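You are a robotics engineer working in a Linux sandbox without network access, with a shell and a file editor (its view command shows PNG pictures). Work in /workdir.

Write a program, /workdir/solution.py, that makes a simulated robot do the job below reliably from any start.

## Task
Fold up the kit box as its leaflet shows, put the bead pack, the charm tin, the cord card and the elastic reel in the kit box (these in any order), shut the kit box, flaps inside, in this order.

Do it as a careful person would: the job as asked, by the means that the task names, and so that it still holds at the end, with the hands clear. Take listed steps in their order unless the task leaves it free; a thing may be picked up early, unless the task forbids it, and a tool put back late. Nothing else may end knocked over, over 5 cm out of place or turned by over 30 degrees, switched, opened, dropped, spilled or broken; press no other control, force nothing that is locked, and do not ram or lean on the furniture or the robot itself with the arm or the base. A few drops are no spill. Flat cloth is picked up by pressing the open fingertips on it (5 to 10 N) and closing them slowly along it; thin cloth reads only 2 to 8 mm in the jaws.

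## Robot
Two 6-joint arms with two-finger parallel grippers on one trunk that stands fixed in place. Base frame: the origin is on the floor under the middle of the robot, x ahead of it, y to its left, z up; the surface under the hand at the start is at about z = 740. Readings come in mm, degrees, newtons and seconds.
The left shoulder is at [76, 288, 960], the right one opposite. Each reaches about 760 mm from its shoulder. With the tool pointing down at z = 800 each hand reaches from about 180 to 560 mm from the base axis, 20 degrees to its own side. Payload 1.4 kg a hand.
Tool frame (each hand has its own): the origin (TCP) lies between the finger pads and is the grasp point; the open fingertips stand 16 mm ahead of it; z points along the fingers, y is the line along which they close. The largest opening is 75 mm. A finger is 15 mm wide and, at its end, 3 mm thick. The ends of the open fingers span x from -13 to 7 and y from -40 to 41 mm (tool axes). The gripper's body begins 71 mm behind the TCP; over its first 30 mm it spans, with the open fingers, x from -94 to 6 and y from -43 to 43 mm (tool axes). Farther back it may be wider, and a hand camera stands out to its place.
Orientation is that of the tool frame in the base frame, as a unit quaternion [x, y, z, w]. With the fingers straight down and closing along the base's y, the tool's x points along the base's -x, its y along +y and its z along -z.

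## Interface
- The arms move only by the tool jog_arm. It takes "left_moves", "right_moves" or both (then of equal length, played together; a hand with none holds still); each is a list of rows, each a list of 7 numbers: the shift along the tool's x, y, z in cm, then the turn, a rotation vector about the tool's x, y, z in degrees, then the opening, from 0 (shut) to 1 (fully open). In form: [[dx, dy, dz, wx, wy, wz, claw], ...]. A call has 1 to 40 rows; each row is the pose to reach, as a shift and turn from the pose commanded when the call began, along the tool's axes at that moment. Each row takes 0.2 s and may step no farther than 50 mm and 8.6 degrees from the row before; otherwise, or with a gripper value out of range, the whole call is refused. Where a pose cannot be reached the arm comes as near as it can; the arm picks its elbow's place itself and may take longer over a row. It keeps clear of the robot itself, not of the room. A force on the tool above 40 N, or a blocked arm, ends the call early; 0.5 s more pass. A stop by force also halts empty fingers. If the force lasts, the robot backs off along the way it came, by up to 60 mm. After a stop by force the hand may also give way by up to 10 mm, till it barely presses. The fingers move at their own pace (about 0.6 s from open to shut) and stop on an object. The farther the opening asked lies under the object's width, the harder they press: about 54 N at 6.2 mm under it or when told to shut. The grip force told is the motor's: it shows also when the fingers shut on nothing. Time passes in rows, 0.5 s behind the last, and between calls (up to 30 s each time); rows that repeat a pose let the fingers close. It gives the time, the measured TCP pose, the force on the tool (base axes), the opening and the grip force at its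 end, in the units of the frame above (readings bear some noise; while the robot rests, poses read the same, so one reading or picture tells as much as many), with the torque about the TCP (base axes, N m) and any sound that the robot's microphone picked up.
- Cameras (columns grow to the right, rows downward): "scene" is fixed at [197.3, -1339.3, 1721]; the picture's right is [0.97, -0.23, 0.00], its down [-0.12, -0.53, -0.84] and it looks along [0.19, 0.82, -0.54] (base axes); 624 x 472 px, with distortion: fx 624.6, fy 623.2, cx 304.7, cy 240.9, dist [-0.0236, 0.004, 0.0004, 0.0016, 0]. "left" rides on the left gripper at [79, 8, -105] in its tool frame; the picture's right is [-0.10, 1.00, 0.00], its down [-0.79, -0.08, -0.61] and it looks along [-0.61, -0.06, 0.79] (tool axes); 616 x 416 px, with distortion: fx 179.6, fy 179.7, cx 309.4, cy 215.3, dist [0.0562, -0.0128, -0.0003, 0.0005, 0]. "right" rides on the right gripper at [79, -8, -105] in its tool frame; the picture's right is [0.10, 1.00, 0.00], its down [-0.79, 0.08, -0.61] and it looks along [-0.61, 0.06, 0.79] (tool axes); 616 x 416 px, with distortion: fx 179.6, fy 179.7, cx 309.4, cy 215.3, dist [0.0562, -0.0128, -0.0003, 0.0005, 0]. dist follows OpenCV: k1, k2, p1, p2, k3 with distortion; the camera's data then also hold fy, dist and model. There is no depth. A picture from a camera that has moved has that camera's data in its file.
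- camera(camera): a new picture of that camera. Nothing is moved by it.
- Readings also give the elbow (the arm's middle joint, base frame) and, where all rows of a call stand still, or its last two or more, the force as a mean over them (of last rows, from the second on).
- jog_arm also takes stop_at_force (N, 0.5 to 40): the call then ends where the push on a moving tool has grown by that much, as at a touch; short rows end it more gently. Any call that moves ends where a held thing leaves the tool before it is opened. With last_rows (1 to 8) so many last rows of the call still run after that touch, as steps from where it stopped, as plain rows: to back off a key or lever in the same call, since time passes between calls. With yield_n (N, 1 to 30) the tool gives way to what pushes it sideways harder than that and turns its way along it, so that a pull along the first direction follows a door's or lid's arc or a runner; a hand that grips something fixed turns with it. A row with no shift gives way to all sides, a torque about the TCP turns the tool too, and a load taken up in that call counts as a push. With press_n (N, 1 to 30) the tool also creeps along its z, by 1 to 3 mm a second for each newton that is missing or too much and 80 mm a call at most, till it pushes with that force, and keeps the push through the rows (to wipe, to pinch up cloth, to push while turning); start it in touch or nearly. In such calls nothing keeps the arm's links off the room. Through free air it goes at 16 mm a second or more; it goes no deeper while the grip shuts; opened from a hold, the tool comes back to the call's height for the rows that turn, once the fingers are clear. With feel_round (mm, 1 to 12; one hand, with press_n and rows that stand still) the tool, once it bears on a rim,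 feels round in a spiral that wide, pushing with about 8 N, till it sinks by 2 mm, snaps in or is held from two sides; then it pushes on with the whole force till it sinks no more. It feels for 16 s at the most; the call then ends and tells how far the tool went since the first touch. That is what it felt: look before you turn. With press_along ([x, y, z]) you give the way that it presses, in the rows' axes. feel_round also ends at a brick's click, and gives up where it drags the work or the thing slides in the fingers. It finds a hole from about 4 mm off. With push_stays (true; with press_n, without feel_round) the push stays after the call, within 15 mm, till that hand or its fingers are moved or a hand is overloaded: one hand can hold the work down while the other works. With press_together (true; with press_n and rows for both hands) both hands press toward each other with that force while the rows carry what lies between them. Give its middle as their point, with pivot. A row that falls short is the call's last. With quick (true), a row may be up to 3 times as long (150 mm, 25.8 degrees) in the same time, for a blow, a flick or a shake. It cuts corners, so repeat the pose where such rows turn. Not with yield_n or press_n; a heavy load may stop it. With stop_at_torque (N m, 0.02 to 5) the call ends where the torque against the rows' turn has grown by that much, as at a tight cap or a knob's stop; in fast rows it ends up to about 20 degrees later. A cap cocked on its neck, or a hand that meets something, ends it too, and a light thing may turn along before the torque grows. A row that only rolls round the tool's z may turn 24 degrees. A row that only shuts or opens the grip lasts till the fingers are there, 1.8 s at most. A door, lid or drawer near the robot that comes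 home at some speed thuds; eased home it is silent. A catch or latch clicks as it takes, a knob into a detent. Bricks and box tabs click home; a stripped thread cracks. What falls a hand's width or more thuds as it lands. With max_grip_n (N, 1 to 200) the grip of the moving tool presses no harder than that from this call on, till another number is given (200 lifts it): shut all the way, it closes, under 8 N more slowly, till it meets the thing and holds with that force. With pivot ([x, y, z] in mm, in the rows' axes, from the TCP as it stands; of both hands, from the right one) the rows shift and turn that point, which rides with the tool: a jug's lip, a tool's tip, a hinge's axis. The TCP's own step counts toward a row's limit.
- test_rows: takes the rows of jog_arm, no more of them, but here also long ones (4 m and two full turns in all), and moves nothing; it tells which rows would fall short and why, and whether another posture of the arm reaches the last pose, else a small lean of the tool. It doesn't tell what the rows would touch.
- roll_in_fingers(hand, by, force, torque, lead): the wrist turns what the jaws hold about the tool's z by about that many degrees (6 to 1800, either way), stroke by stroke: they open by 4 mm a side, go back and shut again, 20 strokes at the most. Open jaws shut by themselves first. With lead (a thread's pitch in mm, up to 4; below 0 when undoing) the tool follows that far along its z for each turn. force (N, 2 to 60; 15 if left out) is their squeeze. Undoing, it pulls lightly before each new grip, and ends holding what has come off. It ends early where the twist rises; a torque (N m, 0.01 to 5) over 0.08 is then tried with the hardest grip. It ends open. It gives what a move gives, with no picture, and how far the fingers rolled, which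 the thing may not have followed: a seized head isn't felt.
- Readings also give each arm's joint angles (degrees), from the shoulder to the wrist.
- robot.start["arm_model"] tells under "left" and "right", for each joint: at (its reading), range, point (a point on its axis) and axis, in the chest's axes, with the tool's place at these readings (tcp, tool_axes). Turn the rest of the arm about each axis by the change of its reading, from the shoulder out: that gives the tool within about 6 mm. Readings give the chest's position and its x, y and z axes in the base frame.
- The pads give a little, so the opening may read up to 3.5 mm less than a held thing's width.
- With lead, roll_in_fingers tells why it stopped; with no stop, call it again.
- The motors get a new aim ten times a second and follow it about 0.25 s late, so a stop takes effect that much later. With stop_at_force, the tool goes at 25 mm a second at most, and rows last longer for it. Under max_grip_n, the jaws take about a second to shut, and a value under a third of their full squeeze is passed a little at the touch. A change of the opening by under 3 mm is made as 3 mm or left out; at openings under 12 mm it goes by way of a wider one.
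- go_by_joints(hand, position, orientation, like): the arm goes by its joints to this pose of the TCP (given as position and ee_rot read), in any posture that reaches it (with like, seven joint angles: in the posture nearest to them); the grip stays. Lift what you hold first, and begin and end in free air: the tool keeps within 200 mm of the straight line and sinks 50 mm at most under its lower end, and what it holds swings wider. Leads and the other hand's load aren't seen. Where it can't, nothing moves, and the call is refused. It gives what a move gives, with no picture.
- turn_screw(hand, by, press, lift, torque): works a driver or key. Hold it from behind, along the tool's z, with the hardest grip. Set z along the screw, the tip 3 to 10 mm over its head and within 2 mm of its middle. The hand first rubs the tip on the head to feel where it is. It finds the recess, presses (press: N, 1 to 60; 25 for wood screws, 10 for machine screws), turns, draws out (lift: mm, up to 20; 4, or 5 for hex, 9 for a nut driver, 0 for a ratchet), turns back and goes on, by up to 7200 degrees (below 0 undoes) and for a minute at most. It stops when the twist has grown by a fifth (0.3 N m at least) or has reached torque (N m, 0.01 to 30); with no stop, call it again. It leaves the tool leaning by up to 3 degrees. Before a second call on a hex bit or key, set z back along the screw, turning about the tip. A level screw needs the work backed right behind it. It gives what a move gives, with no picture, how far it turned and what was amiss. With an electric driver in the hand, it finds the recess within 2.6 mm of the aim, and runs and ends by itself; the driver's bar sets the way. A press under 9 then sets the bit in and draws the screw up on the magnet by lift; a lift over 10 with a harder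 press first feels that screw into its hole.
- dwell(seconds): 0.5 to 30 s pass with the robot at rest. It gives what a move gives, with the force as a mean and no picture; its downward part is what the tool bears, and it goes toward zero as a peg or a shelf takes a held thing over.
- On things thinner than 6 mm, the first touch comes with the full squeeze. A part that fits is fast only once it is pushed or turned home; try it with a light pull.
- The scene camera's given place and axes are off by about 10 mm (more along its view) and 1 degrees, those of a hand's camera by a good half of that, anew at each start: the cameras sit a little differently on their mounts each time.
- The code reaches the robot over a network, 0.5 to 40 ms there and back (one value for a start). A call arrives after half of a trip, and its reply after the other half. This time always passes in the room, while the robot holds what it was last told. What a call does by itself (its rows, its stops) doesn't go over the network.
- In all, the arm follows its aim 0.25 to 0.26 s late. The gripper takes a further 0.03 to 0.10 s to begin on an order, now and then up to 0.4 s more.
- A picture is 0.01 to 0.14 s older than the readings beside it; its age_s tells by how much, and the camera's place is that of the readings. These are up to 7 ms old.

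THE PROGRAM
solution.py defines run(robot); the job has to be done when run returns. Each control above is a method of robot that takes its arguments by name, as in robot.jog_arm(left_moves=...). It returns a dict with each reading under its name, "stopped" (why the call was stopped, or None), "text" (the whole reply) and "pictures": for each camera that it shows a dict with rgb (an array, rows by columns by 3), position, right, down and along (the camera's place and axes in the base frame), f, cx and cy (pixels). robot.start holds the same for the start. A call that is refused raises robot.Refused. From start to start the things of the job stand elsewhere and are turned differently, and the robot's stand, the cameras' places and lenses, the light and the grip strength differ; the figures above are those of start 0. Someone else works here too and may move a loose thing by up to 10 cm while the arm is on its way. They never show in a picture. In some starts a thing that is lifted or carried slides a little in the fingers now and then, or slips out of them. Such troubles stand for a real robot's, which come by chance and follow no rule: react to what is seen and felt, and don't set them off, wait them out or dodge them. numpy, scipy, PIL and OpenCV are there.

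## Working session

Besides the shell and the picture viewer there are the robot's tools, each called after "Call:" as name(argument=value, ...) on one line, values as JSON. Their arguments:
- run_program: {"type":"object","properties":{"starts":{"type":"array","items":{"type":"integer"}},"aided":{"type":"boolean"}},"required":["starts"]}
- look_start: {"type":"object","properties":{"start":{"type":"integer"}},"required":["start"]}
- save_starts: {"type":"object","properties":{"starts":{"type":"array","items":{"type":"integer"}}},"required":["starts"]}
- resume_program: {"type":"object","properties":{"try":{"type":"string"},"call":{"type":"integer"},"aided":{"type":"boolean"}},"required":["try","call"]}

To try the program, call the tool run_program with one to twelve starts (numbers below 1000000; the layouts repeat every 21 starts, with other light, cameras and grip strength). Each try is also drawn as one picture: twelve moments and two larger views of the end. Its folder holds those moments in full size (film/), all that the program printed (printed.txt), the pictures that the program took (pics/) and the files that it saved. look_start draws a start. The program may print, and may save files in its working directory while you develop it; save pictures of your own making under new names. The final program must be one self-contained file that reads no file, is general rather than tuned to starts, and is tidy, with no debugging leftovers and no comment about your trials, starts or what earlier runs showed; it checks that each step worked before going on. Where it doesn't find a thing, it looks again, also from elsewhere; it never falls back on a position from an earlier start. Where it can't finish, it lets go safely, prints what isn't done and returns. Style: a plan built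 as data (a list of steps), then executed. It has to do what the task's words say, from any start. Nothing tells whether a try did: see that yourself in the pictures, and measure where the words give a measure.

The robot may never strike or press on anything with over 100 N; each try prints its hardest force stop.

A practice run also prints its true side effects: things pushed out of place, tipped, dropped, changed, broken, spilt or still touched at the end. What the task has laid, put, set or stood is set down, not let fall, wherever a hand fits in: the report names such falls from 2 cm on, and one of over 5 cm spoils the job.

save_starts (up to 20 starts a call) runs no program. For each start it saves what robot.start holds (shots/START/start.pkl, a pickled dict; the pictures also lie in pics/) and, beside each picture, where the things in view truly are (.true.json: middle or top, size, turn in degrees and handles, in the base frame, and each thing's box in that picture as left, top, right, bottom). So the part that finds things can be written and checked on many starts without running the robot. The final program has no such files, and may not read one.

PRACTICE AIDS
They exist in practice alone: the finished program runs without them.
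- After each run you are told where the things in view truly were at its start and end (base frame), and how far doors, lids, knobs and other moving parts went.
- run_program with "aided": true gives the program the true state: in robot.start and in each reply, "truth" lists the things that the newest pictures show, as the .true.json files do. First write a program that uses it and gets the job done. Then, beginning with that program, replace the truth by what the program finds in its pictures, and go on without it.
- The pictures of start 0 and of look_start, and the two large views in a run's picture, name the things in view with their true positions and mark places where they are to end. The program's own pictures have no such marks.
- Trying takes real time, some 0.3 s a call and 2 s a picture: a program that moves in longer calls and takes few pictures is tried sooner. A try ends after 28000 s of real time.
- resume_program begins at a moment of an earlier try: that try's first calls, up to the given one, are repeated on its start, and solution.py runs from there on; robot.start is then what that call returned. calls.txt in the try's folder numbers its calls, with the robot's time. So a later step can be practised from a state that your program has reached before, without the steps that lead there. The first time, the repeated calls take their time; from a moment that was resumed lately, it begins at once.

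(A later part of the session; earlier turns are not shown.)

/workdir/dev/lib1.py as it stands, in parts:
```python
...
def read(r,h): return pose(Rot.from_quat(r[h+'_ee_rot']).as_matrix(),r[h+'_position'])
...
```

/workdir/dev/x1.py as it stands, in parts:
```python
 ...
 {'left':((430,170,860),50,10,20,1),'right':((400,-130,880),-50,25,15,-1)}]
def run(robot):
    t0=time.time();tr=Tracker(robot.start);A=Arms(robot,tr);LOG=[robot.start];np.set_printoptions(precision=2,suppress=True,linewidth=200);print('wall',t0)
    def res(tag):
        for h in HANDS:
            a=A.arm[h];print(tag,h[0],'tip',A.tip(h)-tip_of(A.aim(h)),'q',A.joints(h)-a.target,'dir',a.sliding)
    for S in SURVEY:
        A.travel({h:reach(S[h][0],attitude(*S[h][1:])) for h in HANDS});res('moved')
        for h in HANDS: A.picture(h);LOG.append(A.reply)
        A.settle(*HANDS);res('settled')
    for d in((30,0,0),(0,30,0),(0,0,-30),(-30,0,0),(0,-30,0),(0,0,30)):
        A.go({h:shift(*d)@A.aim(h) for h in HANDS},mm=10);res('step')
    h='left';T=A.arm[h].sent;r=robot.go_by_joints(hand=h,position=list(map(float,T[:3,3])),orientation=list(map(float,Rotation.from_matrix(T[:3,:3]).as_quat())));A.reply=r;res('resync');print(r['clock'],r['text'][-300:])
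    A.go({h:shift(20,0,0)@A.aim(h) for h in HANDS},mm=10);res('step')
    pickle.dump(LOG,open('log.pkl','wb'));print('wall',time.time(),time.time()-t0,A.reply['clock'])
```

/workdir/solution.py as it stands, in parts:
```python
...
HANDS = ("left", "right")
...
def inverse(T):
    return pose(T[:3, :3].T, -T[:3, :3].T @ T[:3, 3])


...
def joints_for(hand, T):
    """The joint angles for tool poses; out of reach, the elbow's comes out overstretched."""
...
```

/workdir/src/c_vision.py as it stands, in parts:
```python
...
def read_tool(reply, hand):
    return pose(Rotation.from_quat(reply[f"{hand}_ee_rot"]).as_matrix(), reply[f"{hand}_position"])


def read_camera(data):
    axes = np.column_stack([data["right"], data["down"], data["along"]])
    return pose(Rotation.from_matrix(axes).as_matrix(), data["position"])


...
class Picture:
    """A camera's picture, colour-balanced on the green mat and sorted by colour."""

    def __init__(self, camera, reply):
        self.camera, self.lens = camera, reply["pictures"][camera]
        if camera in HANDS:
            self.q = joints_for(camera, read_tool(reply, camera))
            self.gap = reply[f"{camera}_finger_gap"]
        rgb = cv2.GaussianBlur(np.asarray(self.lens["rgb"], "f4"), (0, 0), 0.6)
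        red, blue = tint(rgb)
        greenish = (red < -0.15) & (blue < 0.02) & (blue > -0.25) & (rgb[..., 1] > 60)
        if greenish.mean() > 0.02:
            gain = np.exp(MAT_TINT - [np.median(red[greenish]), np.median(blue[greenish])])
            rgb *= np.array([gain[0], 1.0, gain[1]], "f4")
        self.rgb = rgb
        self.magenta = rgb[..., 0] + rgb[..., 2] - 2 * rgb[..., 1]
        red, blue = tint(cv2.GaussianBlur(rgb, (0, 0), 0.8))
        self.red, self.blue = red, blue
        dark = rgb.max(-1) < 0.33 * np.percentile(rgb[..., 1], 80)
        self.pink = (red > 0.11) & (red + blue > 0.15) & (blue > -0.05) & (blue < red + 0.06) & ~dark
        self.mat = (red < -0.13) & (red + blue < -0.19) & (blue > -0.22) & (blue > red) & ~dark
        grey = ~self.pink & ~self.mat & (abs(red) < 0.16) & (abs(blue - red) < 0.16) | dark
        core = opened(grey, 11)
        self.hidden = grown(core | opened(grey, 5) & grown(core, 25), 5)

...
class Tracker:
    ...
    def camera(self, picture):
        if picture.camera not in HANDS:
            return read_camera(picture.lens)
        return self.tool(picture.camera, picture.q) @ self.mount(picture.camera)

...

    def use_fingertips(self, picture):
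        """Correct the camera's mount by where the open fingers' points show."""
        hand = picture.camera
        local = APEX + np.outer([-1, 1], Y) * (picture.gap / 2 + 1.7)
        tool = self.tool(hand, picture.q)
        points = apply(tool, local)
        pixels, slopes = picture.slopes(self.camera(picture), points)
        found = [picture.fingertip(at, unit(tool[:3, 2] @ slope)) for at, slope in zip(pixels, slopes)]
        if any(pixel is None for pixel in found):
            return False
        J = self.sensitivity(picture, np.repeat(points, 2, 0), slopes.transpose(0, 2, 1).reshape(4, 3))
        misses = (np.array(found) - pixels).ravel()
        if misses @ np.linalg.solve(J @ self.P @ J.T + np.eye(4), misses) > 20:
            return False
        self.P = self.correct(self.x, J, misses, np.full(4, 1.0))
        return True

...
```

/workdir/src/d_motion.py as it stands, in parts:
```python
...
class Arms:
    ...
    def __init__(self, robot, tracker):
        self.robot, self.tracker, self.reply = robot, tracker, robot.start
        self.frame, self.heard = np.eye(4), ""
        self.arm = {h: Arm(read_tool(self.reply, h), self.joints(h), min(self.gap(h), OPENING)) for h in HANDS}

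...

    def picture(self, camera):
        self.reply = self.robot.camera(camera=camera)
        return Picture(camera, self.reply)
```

Call:
run_program(starts=[1,7,3,4], aided=true)

```text
start 1: the program crashed; ended at 2 s after 2 calls; force stops 0; side effects: none; picture: runs/044_start1/film.png
truly, at the start (base frame, mm): kit box middle [422.0, 62.0, 741.0], turned -123.0 degrees; bead pack middle [338.0, -139.0, 754.0], turned -127.0 degrees; kit box inside top [423.0, 61.0, 743.0], turned -123.0 degrees; charm tin middle [393.0, -182.0, 754.0], turned -127.0 degrees; cord card middle [453.0, -227.0, 754.0], turned -127.0 degrees; elastic reel middle [512.0, -273.0, 754.0], turned -127.0 degrees; kit box wall top middle [329.0, 122.0, 741.0], turned to -0.0 degrees (shut 90.0, open 0.0); kit box front wall middle [350.0, 108.0, 741.0], turned to -0.0 degrees (shut 90.0, open 0.0); kit box inner wall middle [308.0, 135.0, 741.0], turned to 0.0 degrees (shut 90.0, open 0.0); kit box right front ear middle [284.0, 10.0, 741.0], turned to -0.0 degrees (shut 90.0, open 0.0); beige goods board middle [425.0, -206.0, 743.0], turned -127.0 degrees; kit box right side middle [358.0, -37.0, 741.0], turned to 0.0 degrees (shut 90.0, open 0.0); kit box left front ear middle [412.0, 209.0, 741.0], turned to -0.0 degrees (shut 90.0, open 0.0); kit box left side middle [486.0, 161.0, 741.0], turned to 0.0 degrees (shut 90.0, open 0.0); kit box back wall middle [494.0, 16.0, 741.0], turned to -0.0 degrees (shut 90.0, open 0.0); kit box right back ear middle [430.0, -83.0, 741.0], turned to 0.0 degrees (shut 90.0, open 0.0)
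truly, at the end (base frame, mm): kit box middle [422.0, 62.0, 741.0], turned -123.0 degrees; bead pack middle [338.0, -139.0, 754.0], turned -127.0 degrees; kit box inside top [423.0, 61.0, 743.0], turned -123.0 degrees; charm tin middle [393.0, -182.0, 754.0], turned -127.0 degrees; cord card middle [453.0, -227.0, 754.0], turned -127.0 degrees; elastic reel middle [512.0, -273.0, 754.0], turned -127.0 degrees; kit box left front ear middle [412.0, 209.0, 741.0], turned to -0.0 degrees (shut 90.0, open 0.0); beige goods board middle [425.0, -206.0, 743.0], turned -127.0 degrees; kit box right back ear middle [430.0, -83.0, 741.0], turned to 0.0 degrees (shut 90.0, open 0.0); kit box left side middle [486.0, 161.0, 741.0], turned to 0.0 degrees (shut 90.0, open 0.0); kit box wall top middle [329.0, 122.0, 741.0], turned to -0.0 degrees (shut 90.0, open 0.0); kit box inner wall middle [308.0, 135.0, 741.0], turned to 0.0 degrees (shut 90.0, open 0.0); kit box front wall middle [350.0, 108.0, 741.0], turned to -0.0 degrees (shut 90.0, open 0.0); kit box right side middle [358.0, -37.0, 741.0], turned to 0.0 degrees (shut 90.0, open 0.0); kit box right lid wing middle [506.0, -120.0, 741.0], turned to 0.0 degrees (shut 90.0, open 0.0); kit box right front ear middle [284.0, 10.0, 741.0], turned to -0.0 degrees (shut 90.0, open 0.0)
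truly, parts that move: kit box wall top turns from 90 (shut) to 0 (open) degrees: -0 at the start, -0 to -0 on the way, -0 at the end; kit box front wall turns from 90 (shut) to 0 (open) degrees: -0 at the start, -0 to -0 on the way, -0 at the end; kit box inner wall turns from 90 (shut) to 0 (open) degrees: 0 at the start, 0 to 0 on the way, 0 at the end; kit box right front ear turns from 90 (shut) to 0 (open) degrees: -0 at the start, -0 to -0 on the way, -0 at the end; kit box right side turns from 90 (shut) to 0 (open) degrees: 0 at the start, 0 to 0 on the way, 0 at the end; kit box left front ear turns from 90 (shut) to 0 (open) degrees: -0 at the start, -0 to -0 on the way, -0 at the end; kit box left side turns from 90 (shut) to 0 (open) degrees: 0 at the start, 0 to 0 on the way, 0 at the end; kit box back wall turns from 90 (shut) to 0 (open) degrees: -0 at the start, -0 to -0 on the way, -0 at the end
wall 1798460459.5372312
moved l tip [-1.09 -1.38 -3.43] q [ 0.22  0.29  0.46 -0.43 -0.02  0.2 ] dir [-1.  1.  1. -1. -1. -1.]
moved r tip [-0.03  0.1  -1.35] q [-0.    0.16  0.11 -0.17 -0.01  0.1 ] dir [ 1.  1. -1. -1. -1.  1.]
Traceback (most recent call last):
  File "solution.py", line 859, in run
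    for h in HANDS: A.picture(h);LOG.append(A.reply)
                    ~~~~~~~~~^^^
  File "solution.py", line 844, in picture
    return Picture(camera, self.reply)
  File "solution.py", line 369, in __init__
    self.q = joints_for(camera, read_tool(reply, camera))
                                ~~~~~~~~~^^^^^^^^^^^^^^^
  File "solution.py", line 338, in read_tool
    return pose(Rotation.from_quat(reply[f"{hand}_ee_rot"]).as_matrix(), reply[f"{hand}_position"])
                                   ~~~~~^^^^^^^^^^^^^^^^^^
KeyError: 'left_ee_rot'

start 7: the program crashed; ended at 2 s after 2 calls; force stops 0; side effects: none; picture: runs/044_start7/film.png
truly, at the start (base frame, mm): kit box middle [494.0, 216.0, 741.0], turned -81.0 degrees; bead pack middle [606.0, -111.0, 754.0], turned 59.0 degrees; kit box inside top [495.0, 216.0, 743.0], turned -81.0 degrees; charm tin middle [546.0, -74.0, 754.0], turned 59.0 degrees; cord card middle [482.0, -35.0, 754.0], turned 59.0 degrees; elastic reel middle [418.0, 4.0, 754.0], turned 59.0 degrees; kit box inner wall middle [360.0, 195.0, 741.0], turned to -0.0 degrees (shut 90.0, open 0.0); kit box wall top middle [384.0, 199.0, 741.0], turned to -0.0 degrees (shut 90.0, open 0.0); kit box front wall middle [409.0, 203.0, 741.0], turned to -0.0 degrees (shut 90.0, open 0.0); kit box right front ear middle [426.0, 86.0, 741.0], turned to -0.0 degrees (shut 90.0, open 0.0); kit box left front ear middle [388.0, 319.0, 741.0], turned to -0.0 degrees (shut 90.0, open 0.0); kit box right side middle [512.0, 100.0, 741.0], turned to 0.0 degrees (shut 90.0, open 0.0); beige goods board middle [512.0, -53.0, 743.0], turned 59.0 degrees; kit box left side middle [475.0, 333.0, 741.0], turned to 0.0 degrees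 (shut 90.0, open 0.0); kit box back wall middle [578.0, 230.0, 741.0], turned to -0.0 degrees (shut 90.0, open 0.0); kit box right back ear middle [596.0, 113.0, 741.0], turned to 0.0 degrees (shut 90.0, open 0.0)
truly, at the end (base frame, mm): kit box middle [494.0, 216.0, 741.0], turned -81.0 degrees; bead pack middle [606.0, -111.0, 754.0], turned 59.0 degrees; kit box inside top [495.0, 216.0, 743.0], turned -81.0 degrees; charm tin middle [546.0, -74.0, 754.0], turned 59.0 degrees; cord card middle [482.0, -35.0, 754.0], turned 59.0 degrees; elastic reel middle [418.0, 4.0, 754.0], turned 59.0 degrees; kit box wall top middle [384.0, 199.0, 741.0], turned to -0.0 degrees (shut 90.0, open 0.0); kit box front wall middle [409.0, 203.0, 741.0], turned to -0.0 degrees (shut 90.0, open 0.0); kit box inner wall middle [360.0, 195.0, 741.0], turned to -0.0 degrees (shut 90.0, open 0.0); kit box left front ear middle [388.0, 319.0, 741.0], turned to -0.0 degrees (shut 90.0, open 0.0); kit box left side middle [475.0, 333.0, 741.0], turned to 0.0 degrees (shut 90.0, open 0.0); kit box right front ear middle [426.0, 86.0, 741.0], turned to -0.0 degrees (shut 90.0, open 0.0); kit box right side middle [512.0, 100.0, 741.0], turned to 0.0 degrees (shut 90.0, open 0.0); beige goods board middle [512.0, -53.0, 743.0], turned 59.0 degrees; kit box back wall middle [578.0, 230.0, 741.0], turned to -0.0 degrees (shut 90.0, open 0.0); kit box left back ear middle [559.0, 346.0, 741.0], turned to 0.0 degrees (shut 90.0, open 0.0)
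truly, parts that move: kit box inner wall turns from 90 (shut) to 0 (open) degrees: -0 at the start, -0 to -0 on the way, -0 at the end; kit box wall top turns from 90 (shut) to 0 (open) degrees: -0 at the start, -0 to -0 on the way, -0 at the end; kit box front wall turns from 90 (shut) to 0 (open) degrees: -0 at the start, -0 to -0 on the way, -0 at the end; kit box right front ear turns from 90 (shut) to 0 (open) degrees: -0 at the start, -0 to -0 on the way, -0 at the end; kit box left front ear turns from 90 (shut) to 0 (open) degrees: -0 at the start, -0 to -0 on the way, -0 at the end; kit box right side turns from 90 (shut) to 0 (open) degrees: 0 at the start, 0 to 0 on the way, 0 at the end; kit box left side turns from 90 (shut) to 0 (open) degrees: 0 at the start, 0 to 0 on the way, 0 at the end; kit box back wall turns from 90 (shut) to 0 (open) degrees: -0 at the start, -0 to -0 on the way, -0 at the end
wall 1798460460.4499624
moved l tip [-2.46 -0.62 -0.85] q [ 0.27 -0.26  0.57 -0.11  0.34  0.48] dir [-1.  1.  1. -1. -1. -1.]
moved r tip [ 0.04  0.15 -1.45] q [ 0.08  0.33 -0.11  0.03  0.18  0.28] dir [-1.  1.  1. -1. -1. -1.]
Traceback (most recent call last):
  File "solution.py", line 859, in run
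    for h in HANDS: A.picture(h);LOG.append(A.reply)
                    ~~~~~~~~~^^^
  File "solution.py", line 844, in picture
    return Picture(camera, self.reply)
  File "solution.py", line 369, in __init__
    self.q = joints_for(camera, read_tool(reply, camera))
                                ~~~~~~~~~^^^^^^^^^^^^^^^
  File "solution.py", line 338, in read_tool
    return pose(Rotation.from_quat(reply[f"{hand}_ee_rot"]).as_matrix(), reply[f"{hand}_position"])
                                   ~~~~~^^^^^^^^^^^^^^^^^^
KeyError: 'left_ee_rot'

start 3: the program crashed; ended at 3 s after 2 calls; force stops 0; side effects: none; picture: runs/044_start3/film.png
truly, at the start (base frame, mm): kit box middle [502.0, 113.0, 741.0], turned 12.0 degrees; bead pack middle [471.0, -227.0, 754.0], turned 45.0 degrees; kit box inside top [502.0, 115.0, 743.0], turned 12.0 degrees; charm tin middle [422.0, -178.0, 754.0], turned 46.0 degrees; cord card middle [368.0, -125.0, 754.0], turned 45.0 degrees; elastic reel middle [315.0, -73.0, 754.0], turned 46.0 degrees; kit box left side middle [386.0, 89.0, 741.0], turned to 0.0 degrees (shut 90.0, open 0.0); kit box left back ear middle [369.0, 172.0, 741.0], turned to 0.0 degrees (shut 90.0, open 0.0); kit box left front ear middle [405.0, 3.0, 741.0], turned to -0.0 degrees (shut 90.0, open 0.0); kit box left lid wing middle [361.0, 256.0, 741.0], turned to 0.0 degrees (shut 90.0, open 0.0); kit box back wall middle [484.0, 197.0, 741.0], turned to -0.0 degrees (shut 90.0, open 0.0); kit box front wall middle [520.0, 29.0, 741.0], turned to -0.0 degrees (shut 90.0, open 0.0); kit box lid middle [467.0, 276.0, 741.0], turned to -0.0 degrees (shut 90.0, open 0.0); kit box wall top middle [525.0, 5.0, 741.0], turned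 to -0.0 degrees (shut 90.0, open 0.0); beige goods board middle [393.0, -150.0, 743.0], turned 45.0 degrees; kit box inner wall middle [530.0, -19.0, 741.0], turned to 0.0 degrees (shut 90.0, open 0.0)
truly, at the end (base frame, mm): kit box middle [502.0, 113.0, 741.0], turned 12.0 degrees; bead pack middle [471.0, -227.0, 754.0], turned 45.0 degrees; kit box inside top [502.0, 115.0, 743.0], turned 12.0 degrees; charm tin middle [422.0, -178.0, 754.0], turned 46.0 degrees; cord card middle [368.0, -125.0, 754.0], turned 45.0 degrees; elastic reel middle [315.0, -73.0, 754.0], turned 46.0 degrees; kit box left lid wing middle [361.0, 256.0, 741.0], turned to 0.0 degrees (shut 90.0, open 0.0); beige goods board middle [393.0, -150.0, 743.0], turned 45.0 degrees; kit box left back ear middle [369.0, 172.0, 741.0], turned to 0.0 degrees (shut 90.0, open 0.0); kit box lid middle [467.0, 276.0, 741.0], turned to -0.0 degrees (shut 90.0, open 0.0); kit box back wall middle [484.0, 197.0, 741.0], turned to -0.0 degrees (shut 90.0, open 0.0); kit box lid flap middle [451.0, 350.0, 741.0], turned to 0.0 degrees (shut 90.0, open 0.0); kit box left side middle [386.0, 89.0, 741.0], turned to 0.0 degrees (shut 90.0, open 0.0); kit box left front ear middle [405.0, 3.0, 741.0], turned to -0.0 degrees (shut 90.0, open 0.0); kit box right lid wing middle [572.0, 301.0, 741.0], turned to 0.0 degrees (shut 90.0, open 0.0); kit box right back ear middle [599.0, 221.0, 741.0], turned to 0.0 degrees (shut 90.0, open 0.0)
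truly, parts that move: kit box left side turns from 90 (shut) to 0 (open) degrees: 0 at the start, 0 to 0 on the way, 0 at the end; kit box left back ear turns from 90 (shut) to 0 (open) degrees: 0 at the start, 0 to 0 on the way, 0 at the end; kit box left front ear turns from 90 (shut) to 0 (open) degrees: -0 at the start, -0 to -0 on the way, -0 at the end; kit box left lid wing turns from 90 (shut) to 0 (open) degrees: 0 at the start, 0 to 0 on the way, 0 at the end; kit box back wall turns from 90 (shut) to 0 (open) degrees: -0 at the start, -0 to -0 on the way, -0 at the end; kit box front wall turns from 90 (shut) to 0 (open) degrees: -0 at the start, -0 to -0 on the way, -0 at the end; kit box lid turns from 90 (shut) to 0 (open) degrees: -0 at the start, -0 to -0 on the way, -0 at the end; kit box wall top turns from 90 (shut) to 0 (open) degrees: -0 at the start, -0 to -0 on the way, -0 at the end
wall 1798460459.53304
moved l tip [-1.7  -0.13 -2.72] q [-0.05  0.1   0.58 -0.34 -0.25 -0.2 ] dir [-1.  1.  1. -1. -1. -1.]
moved r tip [-0.27 -2.01 -1.08] q [-0.3  -0.21  0.53 -0.38 -0.08 -0.52] dir [ 1. -1.  1. -1. -1.  1.]
Traceback (most recent call last):
  File "solution.py", line 859, in run
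    for h in HANDS: A.picture(h);LOG.append(A.reply)
                    ~~~~~~~~~^^^
  File "solution.py", line 844, in picture
    return Picture(camera, self.reply)
  File "solution.py", line 369, in __init__
    self.q = joints_for(camera, read_tool(reply, camera))
                                ~~~~~~~~~^^^^^^^^^^^^^^^
  File "solution.py", line 338, in read_tool
    return pose(Rotation.from_quat(reply[f"{hand}_ee_rot"]).as_matrix(), reply[f"{hand}_position"])
                                   ~~~~~^^^^^^^^^^^^^^^^^^
KeyError: 'left_ee_rot'

start 4: the program crashed; ended at 3 s after 2 calls; force stops 0; side effects: none; picture: runs/044_start4/film.png
truly, at the start (base frame, mm): kit box middle [489.0, 150.0, 741.0], turned 45.0 degrees; bead pack middle [383.0, -135.0, 754.0], turned -94.0 degrees; kit box inside top [488.0, 151.0, 743.0], turned 45.0 degrees; charm tin middle [453.0, -140.0, 754.0], turned -94.0 degrees; cord card middle [527.0, -145.0, 754.0], turned -94.0 degrees; elastic reel middle [602.0, -150.0, 754.0], turned -94.0 degrees; kit box left back ear middle [346.0, 126.0, 741.0], turned to 0.0 degrees (shut 90.0, open 0.0); kit box left lid wing middle [293.0, 192.0, 741.0], turned to 0.0 degrees (shut 90.0, open 0.0); kit box back wall middle [428.0, 210.0, 741.0], turned to -0.0 degrees (shut 90.0, open 0.0); kit box lid middle [371.0, 267.0, 741.0], turned to -0.0 degrees (shut 90.0, open 0.0); kit box left side middle [406.0, 66.0, 741.0], turned to 0.0 degrees (shut 90.0, open 0.0); kit box lid flap middle [317.0, 321.0, 741.0], turned to 0.0 degrees (shut 90.0, open 0.0); kit box right lid wing middle [445.0, 345.0, 741.0], turned to 0.0 degrees (shut 90.0, open 0.0); kit box left front ear middle [468.0, 4.0, 741.0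], turned to -0.0 degrees (shut 90.0, open 0.0); kit box right back ear middle [512.0, 293.0, 741.0], turned to 0.0 degrees (shut 90.0, open 0.0); kit box front wall middle [550.0, 89.0, 741.0], turned to -0.0 degrees (shut 90.0, open 0.0)
truly, at the end (base frame, mm): kit box middle [489.0, 150.0, 741.0], turned 45.0 degrees; bead pack middle [383.0, -135.0, 754.0], turned -94.0 degrees; kit box inside top [488.0, 151.0, 743.0], turned 45.0 degrees; charm tin middle [453.0, -140.0, 754.0], turned -94.0 degrees; cord card middle [527.0, -145.0, 754.0], turned -94.0 degrees; elastic reel middle [602.0, -150.0, 754.0], turned -94.0 degrees; kit box lid middle [371.0, 267.0, 741.0], turned to -0.0 degrees (shut 90.0, open 0.0); kit box back wall middle [428.0, 210.0, 741.0], turned to -0.0 degrees (shut 90.0, open 0.0); kit box left lid wing middle [293.0, 192.0, 741.0], turned to 0.0 degrees (shut 90.0, open 0.0); kit box left back ear middle [346.0, 126.0, 741.0], turned to 0.0 degrees (shut 90.0, open 0.0); kit box lid flap middle [317.0, 321.0, 741.0], turned to 0.0 degrees (shut 90.0, open 0.0); beige goods board middle [493.0, -143.0, 743.0], turned -94.0 degrees; kit box right lid wing middle [445.0, 345.0, 741.0], turned to 0.0 degrees (shut 90.0, open 0.0); kit box right back ear middle [512.0, 293.0, 741.0], turned to 0.0 degrees (shut 90.0, open 0.0); kit box left side middle [406.0, 66.0, 741.0], turned to 0.0 degrees (shut 90.0, open 0.0); kit box right side middle [573.0, 233.0, 741.0], turned to 0.0 degrees (shut 90.0, open 0.0)
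truly, parts that move: kit box left back ear turns from 90 (shut) to 0 (open) degrees: 0 at the start, 0 to 0 on the way, 0 at the end; kit box left lid wing turns from 90 (shut) to 0 (open) degrees: 0 at the start, 0 to 0 on the way, 0 at the end; kit box back wall turns from 90 (shut) to 0 (open) degrees: -0 at the start, -0 to -0 on the way, -0 at the end; kit box lid turns from 90 (shut) to 0 (open) degrees: -0 at the start, -0 to -0 on the way, -0 at the end; kit box left side turns from 90 (shut) to 0 (open) degrees: 0 at the start, 0 to 0 on the way, 0 at the end; kit box lid flap turns from 90 (shut) to 0 (open) degrees: 0 at the start, 0 to 0 on the way, 0 at the end; kit box right lid wing turns from 90 (shut) to 0 (open) degrees: 0 at the start, 0 to 0 on the way, 0 at the end; kit box left front ear turns from 90 (shut) to 0 (open) degrees: -0 at the start, -0 to -0 on the way, -0 at the end
wall 1798460460.335814
moved l tip [-0.92 -1.3  -3.51] q [ 0.19  0.43  0.3  -0.31 -0.03  0.27] dir [-1.  1.  1. -1. -1. -1.]
moved r tip [ 1.64  1.1  -1.04] q [ 0.06  0.66 -0.63  0.18 -0.04  0.16] dir [ 1.  1. -1. -1. -1.  1.]
Traceback (most recent call last):
  File "solution.py", line 859, in run
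    for h in HANDS: A.picture(h);LOG.append(A.reply)
                    ~~~~~~~~~^^^
  File "solution.py", line 844, in picture
    return Picture(camera, self.reply)
  File "solution.py", line 369, in __init__
    self.q = joints_for(camera, read_tool(reply, camera))
                                ~~~~~~~~~^^^^^^^^^^^^^^^
  File "solution.py", line 338, in read_tool
    return pose(Rotation.from_quat(reply[f"{hand}_ee_rot"]).as_matrix(), reply[f"{hand}_position"])
                                   ~~~~~^^^^^^^^^^^^^^^^^^
KeyError: 'left_ee_rot'
```

```bash
cd /workdir; python3 - <<'EOF'
s=open('src/c_vision.py').read()
s=s.replace('''    def __init__(self, camera, reply):
        self.camera, self.lens = camera, reply["pictures"][camera]
        if camera in HANDS:
            self.q = joints_for(camera, read_tool(reply, camera))
            self.gap = reply[f"{camera}_finger_gap"]
''','''    def __init__(self, hand, lens, mount):
        self.hand, self.lens = hand, lens
        self.q = joints_for(hand, read_camera(lens) @ inverse(mount))
''').replace('''        if picture.camera not in HANDS:
            return read_camera(picture.lens)
''','').replace('picture.camera','picture.hand').replace("def use_fingertips(self, picture):","def use_fingertips(self, picture, gap):").replace("picture.gap / 2","gap / 2").replace("A camera's picture,","A hand camera's picture,")
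open('src/c_vision.py','w').write(s)
s=open('src/d_motion.py').read()
s=s.replace('''    def picture(self, camera):
        self.reply = self.robot.camera(camera=camera)
        return Picture(camera, self.reply)
''','''    def picture(self, hand):
        return Picture(hand, self.robot.camera(camera=hand)["pictures"][hand], self.tracker.mounts[hand])
''')
open('src/d_motion.py','w').write(s)
s=open('dev/x1.py').read()
s=s.replace("for h in HANDS: A.picture(h);LOG.append(A.reply)","for h in HANDS: LOG.append((h,A.picture(h).lens,A.reply))").replace("def run(robot):","def run(robot):\n    import functools,builtins;print=functools.partial(builtins.print,file=open('log.txt','w'),flush=True)")
open('dev/x1.py','w').write(s)
EOF
cat src/[a-d]_*.py dev/x1.py > solution.py
```

```text
(no output)
```

Call:
run_program(starts=[1,7,3], aided=true)

```text
start 1: the program ran to its end; ended at 30 s after 28 calls; force stops 0; side effects: none; picture: runs/045_start1/film.png
truly, at the start (base frame, mm): kit box middle [422.0, 62.0, 741.0], turned -123.0 degrees; bead pack middle [338.0, -139.0, 754.0], turned -127.0 degrees; kit box inside top [423.0, 61.0, 743.0], turned -123.0 degrees; charm tin middle [393.0, -182.0, 754.0], turned -127.0 degrees; cord card middle [453.0, -227.0, 754.0], turned -127.0 degrees; elastic reel middle [512.0, -273.0, 754.0], turned -127.0 degrees; kit box wall top middle [329.0, 122.0, 741.0], turned to -0.0 degrees (shut 90.0, open 0.0); kit box front wall middle [350.0, 108.0, 741.0], turned to -0.0 degrees (shut 90.0, open 0.0); kit box inner wall middle [308.0, 135.0, 741.0], turned to 0.0 degrees (shut 90.0, open 0.0); kit box right front ear middle [284.0, 10.0, 741.0], turned to -0.0 degrees (shut 90.0, open 0.0);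 beige goods board middle [425.0, -206.0, 743.0], turned -127.0 degrees; kit box right side middle [358.0, -37.0, 741.0], turned to 0.0 degrees (shut 90.0, open 0.0); kit box left front ear middle [412.0, 209.0, 741.0], turned to -0.0 degrees (shut 90.0, open 0.0); kit box left side middle [486.0, 161.0, 741.0], turned to 0.0 degrees (shut 90.0, open 0.0); kit box back wall middle [494.0, 16.0, 741.0], turned to -0.0 degrees (shut 90.0, open 0.0); kit box right back ear middle [430.0, -83.0, 741.0], turned to 0.0 degrees (shut 90.0, open 0.0)
truly, at the end (base frame, mm): kit box middle [422.0, 62.0, 741.0], turned -123.0 degrees; bead pack middle [338.0, -139.0, 754.0], turned -127.0 degrees; kit box inside top [423.0, 61.0, 743.0], turned -123.0 degrees; charm tin middle [393.0, -182.0, 754.0], turned -127.0 degrees; cord card middle [453.0, -227.0, 754.0], turned -127.0 degrees; elastic reel middle [512.0, -273.0, 754.0], turned -127.0 degrees; kit box left side middle [486.0, 161.0, 741.0], turned to 0.0 degrees (shut 90.0, open 0.0); kit box left front ear middle [412.0, 209.0, 741.0], turned to -0.0 degrees (shut 90.0, open 0.0); kit box right back ear middle [430.0, -83.0, 741.0], turned to 0.0 degrees (shut 90.0, open 0.0); beige goods board middle [425.0, -206.0, 743.0], turned -127.0 degrees; kit box right lid wing middle [506.0, -120.0, 741.0], turned to 0.0 degrees (shut 90.0, open 0.0); kit box front wall middle [350.0, 108.0, 741.0], turned to -0.0 degrees (shut 90.0, open 0.0); kit box left back ear middle [557.0, 115.0, 741.0], turned to 0.0 degrees (shut 90.0, open 0.0); kit box wall top middle [329.0, 122.0, 741.0], turned to -0.0 degrees (shut 90.0, open 0.0); kit box right side middle [358.0, -37.0, 741.0], turned to 0.0 degrees (shut 90.0, open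 0.0); kit box inner wall middle [308.0, 135.0, 741.0], turned to 0.0 degrees (shut 90.0, open 0.0)
truly, parts that move: kit box wall top turns from 90 (shut) to 0 (open) degrees: -0 at the start, -0 to -0 on the way, -0 at the end; kit box front wall turns from 90 (shut) to 0 (open) degrees: -0 at the start, -0 to -0 on the way, -0 at the end; kit box inner wall turns from 90 (shut) to 0 (open) degrees: 0 at the start, 0 to 0 on the way, 0 at the end; kit box right front ear turns from 90 (shut) to 0 (open) degrees: -0 at the start, -0 to -0 on the way, -0 at the end; kit box right side turns from 90 (shut) to 0 (open) degrees: 0 at the start, 0 to 0 on the way, 0 at the end; kit box left front ear turns from 90 (shut) to 0 (open) degrees: -0 at the start, -0 to -0 on the way, -0 at the end; kit box left side turns from 90 (shut) to 0 (open) degrees: 0 at the start, 0 to 0 on the way, 0 at the end; kit box back wall turns from 90 (shut) to 0 (open) degrees: -0 at the start, -0 to -0 on the way, -0 at the end

start 7: the program ran to its end; ended at 33 s after 32 calls; force stops 0; side effects: none; picture: runs/045_start7/film.png
truly, at the start (base frame, mm): kit box middle [494.0, 216.0, 741.0], turned -81.0 degrees; bead pack middle [606.0, -111.0, 754.0], turned 59.0 degrees; kit box inside top [495.0, 216.0, 743.0], turned -81.0 degrees; charm tin middle [546.0, -74.0, 754.0], turned 59.0 degrees; cord card middle [482.0, -35.0, 754.0], turned 59.0 degrees; elastic reel middle [418.0, 4.0, 754.0], turned 59.0 degrees; kit box inner wall middle [360.0, 195.0, 741.0], turned to -0.0 degrees (shut 90.0, open 0.0); kit box wall top middle [384.0, 199.0, 741.0], turned to -0.0 degrees (shut 90.0, open 0.0); kit box front wall middle [409.0, 203.0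, 741.0], turned to -0.0 degrees (shut 90.0, open 0.0); kit box right front ear middle [426.0, 86.0, 741.0], turned to -0.0 degrees (shut 90.0, open 0.0); kit box left front ear middle [388.0, 319.0, 741.0], turned to -0.0 degrees (shut 90.0, open 0.0); kit box right side middle [512.0, 100.0, 741.0], turned to 0.0 degrees (shut 90.0, open 0.0); beige goods board middle [512.0, -53.0, 743.0], turned 59.0 degrees; kit box left side middle [475.0, 333.0, 741.0], turned to 0.0 degrees (shut 90.0, open 0.0); kit box back wall middle [578.0, 230.0, 741.0], turned to -0.0 degrees (shut 90.0, open 0.0); kit box right back ear middle [596.0, 113.0, 741.0], turned to 0.0 degrees (shut 90.0, open 0.0)
truly, at the end (base frame, mm): kit box middle [494.0, 216.0, 741.0], turned -81.0 degrees; bead pack middle [606.0, -111.0, 754.0], turned 59.0 degrees; kit box inside top [495.0, 216.0, 743.0], turned -81.0 degrees; charm tin middle [546.0, -74.0, 754.0], turned 59.0 degrees; cord card middle [482.0, -35.0, 754.0], turned 59.0 degrees; elastic reel middle [418.0, 4.0, 754.0], turned 59.0 degrees; kit box front wall middle [409.0, 203.0, 741.0], turned to -0.0 degrees (shut 90.0, open 0.0); kit box wall top middle [384.0, 199.0, 741.0], turned to -0.0 degrees (shut 90.0, open 0.0); kit box right front ear middle [426.0, 86.0, 741.0], turned to -0.0 degrees (shut 90.0, open 0.0); kit box inner wall middle [360.0, 195.0, 741.0], turned to -0.0 degrees (shut 90.0, open 0.0); kit box right side middle [512.0, 100.0, 741.0], turned to 0.0 degrees (shut 90.0, open 0.0); beige goods board middle [512.0, -53.0, 743.0], turned 59.0 degrees; kit box back wall middle [578.0, 230.0, 741.0], turned to -0.0 degrees (shut 90.0, open 0.0); kit box right back ear middle [596.0, 113.0, 741.0], turned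 to 0.0 degrees (shut 90.0, open 0.0); kit box left front ear middle [388.0, 319.0, 741.0], turned to -0.0 degrees (shut 90.0, open 0.0); kit box left side middle [475.0, 333.0, 741.0], turned to 0.0 degrees (shut 90.0, open 0.0)
truly, parts that move: kit box inner wall turns from 90 (shut) to 0 (open) degrees: -0 at the start, -0 to -0 on the way, -0 at the end; kit box wall top turns from 90 (shut) to 0 (open) degrees: -0 at the start, -0 to -0 on the way, -0 at the end; kit box front wall turns from 90 (shut) to 0 (open) degrees: -0 at the start, -0 to -0 on the way, -0 at the end; kit box right front ear turns from 90 (shut) to 0 (open) degrees: -0 at the start, -0 to -0 on the way, -0 at the end; kit box left front ear turns from 90 (shut) to 0 (open) degrees: -0 at the start, -0 to -0 on the way, -0 at the end; kit box right side turns from 90 (shut) to 0 (open) degrees: 0 at the start, 0 to 0 on the way, 0 at the end; kit box left side turns from 90 (shut) to 0 (open) degrees: 0 at the start, 0 to 0 on the way, 0 at the end; kit box back wall turns from 90 (shut) to 0 (open) degrees: -0 at the start, -0 to -0 on the way, -0 at the end

start 3: the program ran to its end; ended at 33 s after 30 calls; force stops 0; side effects: none; picture: runs/045_start3/film.png
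truly, at the start (base frame, mm): kit box middle [502.0, 113.0, 741.0], turned 12.0 degrees; bead pack middle [471.0, -227.0, 754.0], turned 45.0 degrees; kit box inside top [502.0, 115.0, 743.0], turned 12.0 degrees; charm tin middle [422.0, -178.0, 754.0], turned 46.0 degrees; cord card middle [368.0, -125.0, 754.0], turned 45.0 degrees; elastic reel middle [315.0, -73.0, 754.0], turned 46.0 degrees; kit box left side middle [386.0, 89.0, 741.0], turned to 0.0 degrees (shut 90.0, open 0.0); kit box left back ear middle [369.0, 172.0, 741.0], turned to 0.0 degrees (shut 90.0, open 0.0); kit box left front ear middle [405.0, 3.0, 741.0], turned to -0.0 degrees (shut 90.0, open 0.0); kit box left lid wing middle [361.0, 256.0, 741.0], turned to 0.0 degrees (shut 90.0, open 0.0); kit box back wall middle [484.0, 197.0, 741.0], turned to -0.0 degrees (shut 90.0, open 0.0); kit box front wall middle [520.0, 29.0, 741.0], turned to -0.0 degrees (shut 90.0, open 0.0); kit box lid middle [467.0, 276.0, 741.0], turned to -0.0 degrees (shut 90.0, open 0.0); kit box wall top middle [525.0, 5.0, 741.0], turned to -0.0 degrees (shut 90.0, open 0.0); beige goods board middle [393.0, -150.0, 743.0], turned 45.0 degrees; kit box inner wall middle [530.0, -19.0, 741.0], turned to 0.0 degrees (shut 90.0, open 0.0)
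truly, at the end (base frame, mm): kit box middle [502.0, 113.0, 741.0], turned 12.0 degrees; bead pack middle [471.0, -227.0, 754.0], turned 45.0 degrees; kit box inside top [502.0, 115.0, 743.0], turned 12.0 degrees; charm tin middle [422.0, -178.0, 754.0], turned 46.0 degrees; cord card middle [368.0, -125.0, 754.0], turned 45.0 degrees; elastic reel middle [315.0, -73.0, 754.0], turned 46.0 degrees; kit box back wall middle [484.0, 197.0, 741.0], turned to -0.0 degrees (shut 90.0, open 0.0); kit box left back ear middle [369.0, 172.0, 741.0], turned to 0.0 degrees (shut 90.0, open 0.0); beige goods board middle [393.0, -150.0, 743.0], turned 45.0 degrees; kit box lid middle [467.0, 276.0, 741.0], turned to -0.0 degrees (shut 90.0, open 0.0); kit box left side middle [386.0, 89.0, 741.0], turned to 0.0 degrees (shut 90.0, open 0.0); kit box left lid wing middle [361.0, 256.0, 741.0], turned to 0.0 degrees (shut 90.0, open 0.0); kit box right back ear middle [599.0, 221.0, 741.0], turned to 0.0 degrees (shut 90.0, open 0.0); kit box left front ear middle [405.0, 3.0, 741.0], turned to -0.0 degrees (shut 90.0, open 0.0); kit box front wall middle [520.0, 29.0, 741.0], turned to -0.0 degrees (shut 90.0, open 0.0); kit box right side middle [617.0, 138.0, 741.0], turned to 0.0 degrees (shut 90.0, open 0.0)
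truly, parts that move: kit box left side turns from 90 (shut) to 0 (open) degrees: 0 at the start, 0 to 0 on the way, 0 at the end; kit box left back ear turns from 90 (shut) to 0 (open) degrees: 0 at the start, 0 to 0 on the way, 0 at the end; kit box left front ear turns from 90 (shut) to 0 (open) degrees: -0 at the start, -0 to -0 on the way, -0 at the end; kit box left lid wing turns from 90 (shut) to 0 (open) degrees: 0 at the start, 0 to 0 on the way, 0 at the end; kit box back wall turns from 90 (shut) to 0 (open) degrees: -0 at the start, -0 to -0 on the way, -0 at the end; kit box front wall turns from 90 (shut) to 0 (open) degrees: -0 at the start, -0 to -0 on the way, -0 at the end; kit box lid turns from 90 (shut) to 0 (open) degrees: -0 at the start, -0 to -0 on the way, -0 at the end; kit box wall top turns from 90 (shut) to 0 (open) degrees: -0 at the start, -0 to -0 on the way, -0 at the end
```

```bash
cd /workdir; cat runs/045_start7/log.txt | cut -c1-150; grep -E "step|wall|resync" runs/045_start1/log.txt | cut -c1-150; tail -1 runs/045_start3/log.txt; ls runs/045_start7/pics | head -30 | tr '\n' ' '
```

```text
wall 1798460534.156787
moved l tip [-2.69 -0.42 -1.14] q [ 0.24 -0.18  0.55 -0.04  0.32  0.44] dir [-1.  1.  1. -1. -1. -1.]
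moved r tip [-0.46 -0.12 -1.44] q [ 0.01  0.19  0.11 -0.06  0.07  0.22] dir [-1.  1.  1. -1. -1. -1.]
settled l tip [-0.37  0.57 -0.95] q [ 0.    0.21 -0.06  0.11  0.1  -0.25] dir [-1.  1. -1.  1.  1.  1.]
settled r tip [2.45 0.58 1.57] q [ 0.08 -0.07 -0.38 -0.11  0.17  0.  ] dir [ 1. -1.  1. -1.  1.  1.]
moved l tip [-2.64  1.26 -2.21] q [ 0.   -0.15  0.54  0.01  0.47 -0.12] dir [-1.  1.  1. -1. -1.  1.]
moved r tip [-2.06 -1.69 -1.26] q [-0.11 -0.12  0.37  0.16 -0.12 -0.33] dir [ 1.  1.  1. -1. -1.  1.]
settled l tip [-0.59  0.75  2.04] q [-0.1  -0.54  0.38 -0.1  -0.   -0.05] dir [-1. -1.  1. -1.  1. -1.]
settled r tip [-1.53 -0.48  0.9 ] q [-0.05 -0.5   0.71 -0.41 -0.13  0.25] dir [-1. -1.  1.  1. -1. -1.]
moved l tip [ 0.23  1.39 -0.32] q [-0.11  0.02  0.07 -0.06  0.21 -0.  ] dir [ 1.   -1.    1.    0.56  1.   -1.  ]
moved r tip [-0.13 -1.7   0.07] q [-0.13  0.01 -0.07  0.28  0.14  0.07] dir [ 1. -1.  1.  1.  1. -1.]
settled l tip [ 0.03  1.39 -0.32] q [-0.1  -0.02  0.12 -0.07  0.21  0.01] dir [ 1.   -1.    1.    0.56  1.   -1.  ]
settled r tip [-0.05 -0.37 -0.22] q [ 0.06  0.01  0.05 -0.    0.21 -0.16] dir [ 1.  1. -1. -1.  1.  1.]
moved l tip [-0.49  0.24 -2.22] q [ 0.01  0.41 -0.11  0.13 -0.02 -0.35] dir [-1.  1. -1.  1. -1.  1.]
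moved r tip [-0.97 -0.7  -1.96] q [-0.06  0.31  0.03  0.17 -0.08 -0.36] dir [-1.  1. -1.  1. -1.  1.]
settled l tip [0.24 0.99 0.56] q [-0.12 -0.14  0.07 -0.02  0.07  0.03] dir [-1. -1.  1.  1.  1. -1.]
settled r tip [ 1.24 -0.09  0.76] q [ 0.03 -0.15 -0.05 -0.18  0.26  0.2 ] dir [ 1.  1. -1. -1.  1. -1.]
step l tip [-0.58  0.32 -0.04] q [ 0.05 -0.17  0.25 -0.13  0.26  0.32] dir [-1.    1.   -1.    1.    0.02 -1.  ]
step r tip [ 0.29 -2.63  0.01] q [-0.26  0.16 -0.31  0.48  0.28 -0.  ] dir [-1.    1.   -1.    1.    0.69 -1.  ]
step l tip [-1.39 -0.88  0.16] q [ 0.22 -0.34  0.48 -0.28  0.3   0.61] dir [-1. -1.  1.  1. -1. -1.]
step r tip [ 0.1  -0.37  0.92] q [-0.05  0.11 -0.38  0.42  0.03  0.11] dir [ 1.  1. -1. -1.  1.  1.]
step l tip [-0.49  1.21  0.46] q [-0.12 -0.17  0.15  0.06  0.07 -0.1 ] dir [-1.  1.  1. -1. -1. -1.]
step r tip [-0.25 -0.22  0.51] q [-0.06 -0.2   0.25 -0.15 -0.07  0.16] dir [ 1.  1.  1. -1.  1.  1.]
step l tip [ 1.79 -0.34  0.87] q [-0.05  0.33 -0.72  0.45 -0.15 -0.12] dir [ 1.   -1.    1.   -1.   -0.37  1.  ]
step r tip [ 0.95 -0.09  0.39] q [ 0.01  0.1  -0.31  0.15  0.29  0.47] dir [ 1. -1.  1. -1.  1.  1.]
step l tip [ 0.03  0.55 -0.94] q [ 0.05  0.02  0.16 -0.23  0.37  0.31] dir [ 1.  1. -1. -1.  1.  1.]
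step r tip [ 0.31 -0.28  0.51] q [-0.02  0.08 -0.26  0.24  0.17  0.42] dir [-1.   -1.    1.    1.   -0.52 -1.  ]
step l tip [-0.35 -0.88  0.26] q [ 0.22 -0.17  0.18 -0.2   0.29  0.4 ] dir [ 1. -1. -1.  1.  1.  1.]
step r tip [ 1.2  -0.16  0.58] q [-0.03 -0.03 -0.15 -0.07  0.14  0.22] dir [-1.   -1.   -1.    1.   -0.52 -1.  ]
resync l tip [-0.78 -0.87  1.16] q [ 0.24 -0.22  0.03  0.12  0.3   0.4 ] dir [ 1. -1. -1.  1.  1.  1.]
resync r tip [ 1.43 -0.15  0.77] q [-0.04 -0.1  -0.08 -0.18  0.14  0.24] dir [-1.   -1.   -1.    1.   -0.52 -1.  ]
32.5 ce: [-1.2, 0.0, -2.7]
right_torque: [0.0, -0.05, -0.03]
right_finger_gap: 75.0
right_grasp_force: 0.0
right_joint angles: [15.6, 31.2, 0.0, 86.4, 57.7, 61.5, -19.7]
right_elbow: [211.1, -257.9, 1186.0]
chest position: [0.0, -0.1, 960.0]
chest axes: [[1.0, 0.0, 0.0], [0.0, 1.0, 0.0], [0.0, 0.0, 1.0]]
step l tip [-0.29  0.22  0.16] q [ 0.05 -0.11  0.11 -0.06  0.29  0.47] dir [-1.    1.   -1.    1.    0.33 -1.  ]
step r tip [-1.31  1.17  0.23] q [ 0.14 -0.13  0.22 -0.07 -0.06  0.45] dir [-1.    1.   -1.    1.   -0.73 -1.  ]
wall 1798460612.12718 77.97039365768433 33.5
wall 1798460535.2442734
step l tip [-0.24  1.04 -0.02] q [-0.32 -0.36  0.65 -0.55 -0.44  0.03] dir [-1.  1. -1.  1. -1. -1.]
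step r tip [ 0.14  0.11 -0.6 ] q [ 0.05  0.05  0.03 -0.12  0.16  0.25] dir [-1.  1. -1.  1. -1. -1.]
step l tip [0.95 0.43 1.27] q [-0.16 -0.05 -0.19  0.09 -0.19 -0.08] dir [-1. -1.  1.  1. -1. -1.]
step r tip [-0.22 -2.81  0.54] q [-0.43 -0.06  0.06  0.35 -0.25 -0.34] dir [ 1.    1.   -1.   -1.    0.26  1.  ]
step l tip [ 0.56  0.03 -0.23] q [-0.09 -0.02  0.12 -0.26 -0.21 -0.16] dir [-1.  1.  1. -1. -1. -1.]
step r tip [-1.06 -0.1   0.32] q [-0.05 -0.33  0.54 -0.29 -0.21  0.02] dir [ 1.    1.    1.   -1.    0.26  1.  ]
step l tip [ 1.27 -1.83 -0.13] q [ 0.07  0.07  0.   -0.45 -0.25  0.42] dir [ 1.   -1.    1.   -1.   -0.37  1.  ]
step r tip [ 0.63 -1.89  0.24] q [-0.3   0.42 -0.7   0.87 -0.14 -0.51] dir [ 1.   -1.    1.   -1.    0.82  1.  ]
step l tip [ 2.1   1.15 -0.54] q [-0.23  0.1   0.01 -0.43  0.07  0.21] dir [ 1.  1. -1. -1.  1.  1.]
step r tip [ 0.18 -0.32  0.01] q [ 0.02  0.25 -0.43  0.44  0.16  0.03] dir [-1.   -1.    1.    1.   -0.69 -1.  ]
step l tip [2.7  0.96 0.96] q [-0.22  0.12 -0.39 -0.04  0.06  0.11] dir [ 1. -1. -1.  1.  1.  1.]
step r tip [ 0.96 -0.87  0.2 ] q [-0.14  0.09 -0.21  0.13  0.01 -0.21] dir [-1.   -1.   -1.    1.   -0.69 -1.  ]
resync l tip [2.25 1.51 1.06] q [-0.22  0.19 -0.56  0.28  0.18  0.06] dir [ 1. -1. -1.  1.  1.  1.]
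resync r tip [ 1.06 -0.87  0.2 ] q [-0.14  0.12 -0.25  0.14  0.01 -0.21] dir [-1.   -1.   -1.    1.   -0.69 -1.  ]
step l tip [ 0.12  0.13 -1.14] q [ 0.06  0.07  0.13 -0.23  0.25  0.22] dir [-1.    1.   -1.    1.    0.33 -1.  ]
step r tip [-1.94  1.23 -0.96] q [ 0.2  -0.05  0.37 -0.14 -0.07  0.2 ] dir [-1.    1.   -1.    1.   -0.91 -1.  ]
wall 1798460606.4582539 71.21398115158081 30.5
wall 1798460613.8341527 77.86962151527405 33.3
000_left.json 000_left.png 000_right.json 000_right.png 000_scene.json 000_scene.png 002_left.json 002_left.png 003_right.json 003_right.png 009_left.json 009_left.png 010_right.json 010_right.png 016_left.json 016_left.png 017_right.json 017_right.png 023_left.json 023_left.png 024_right.json 024_right.png 
```

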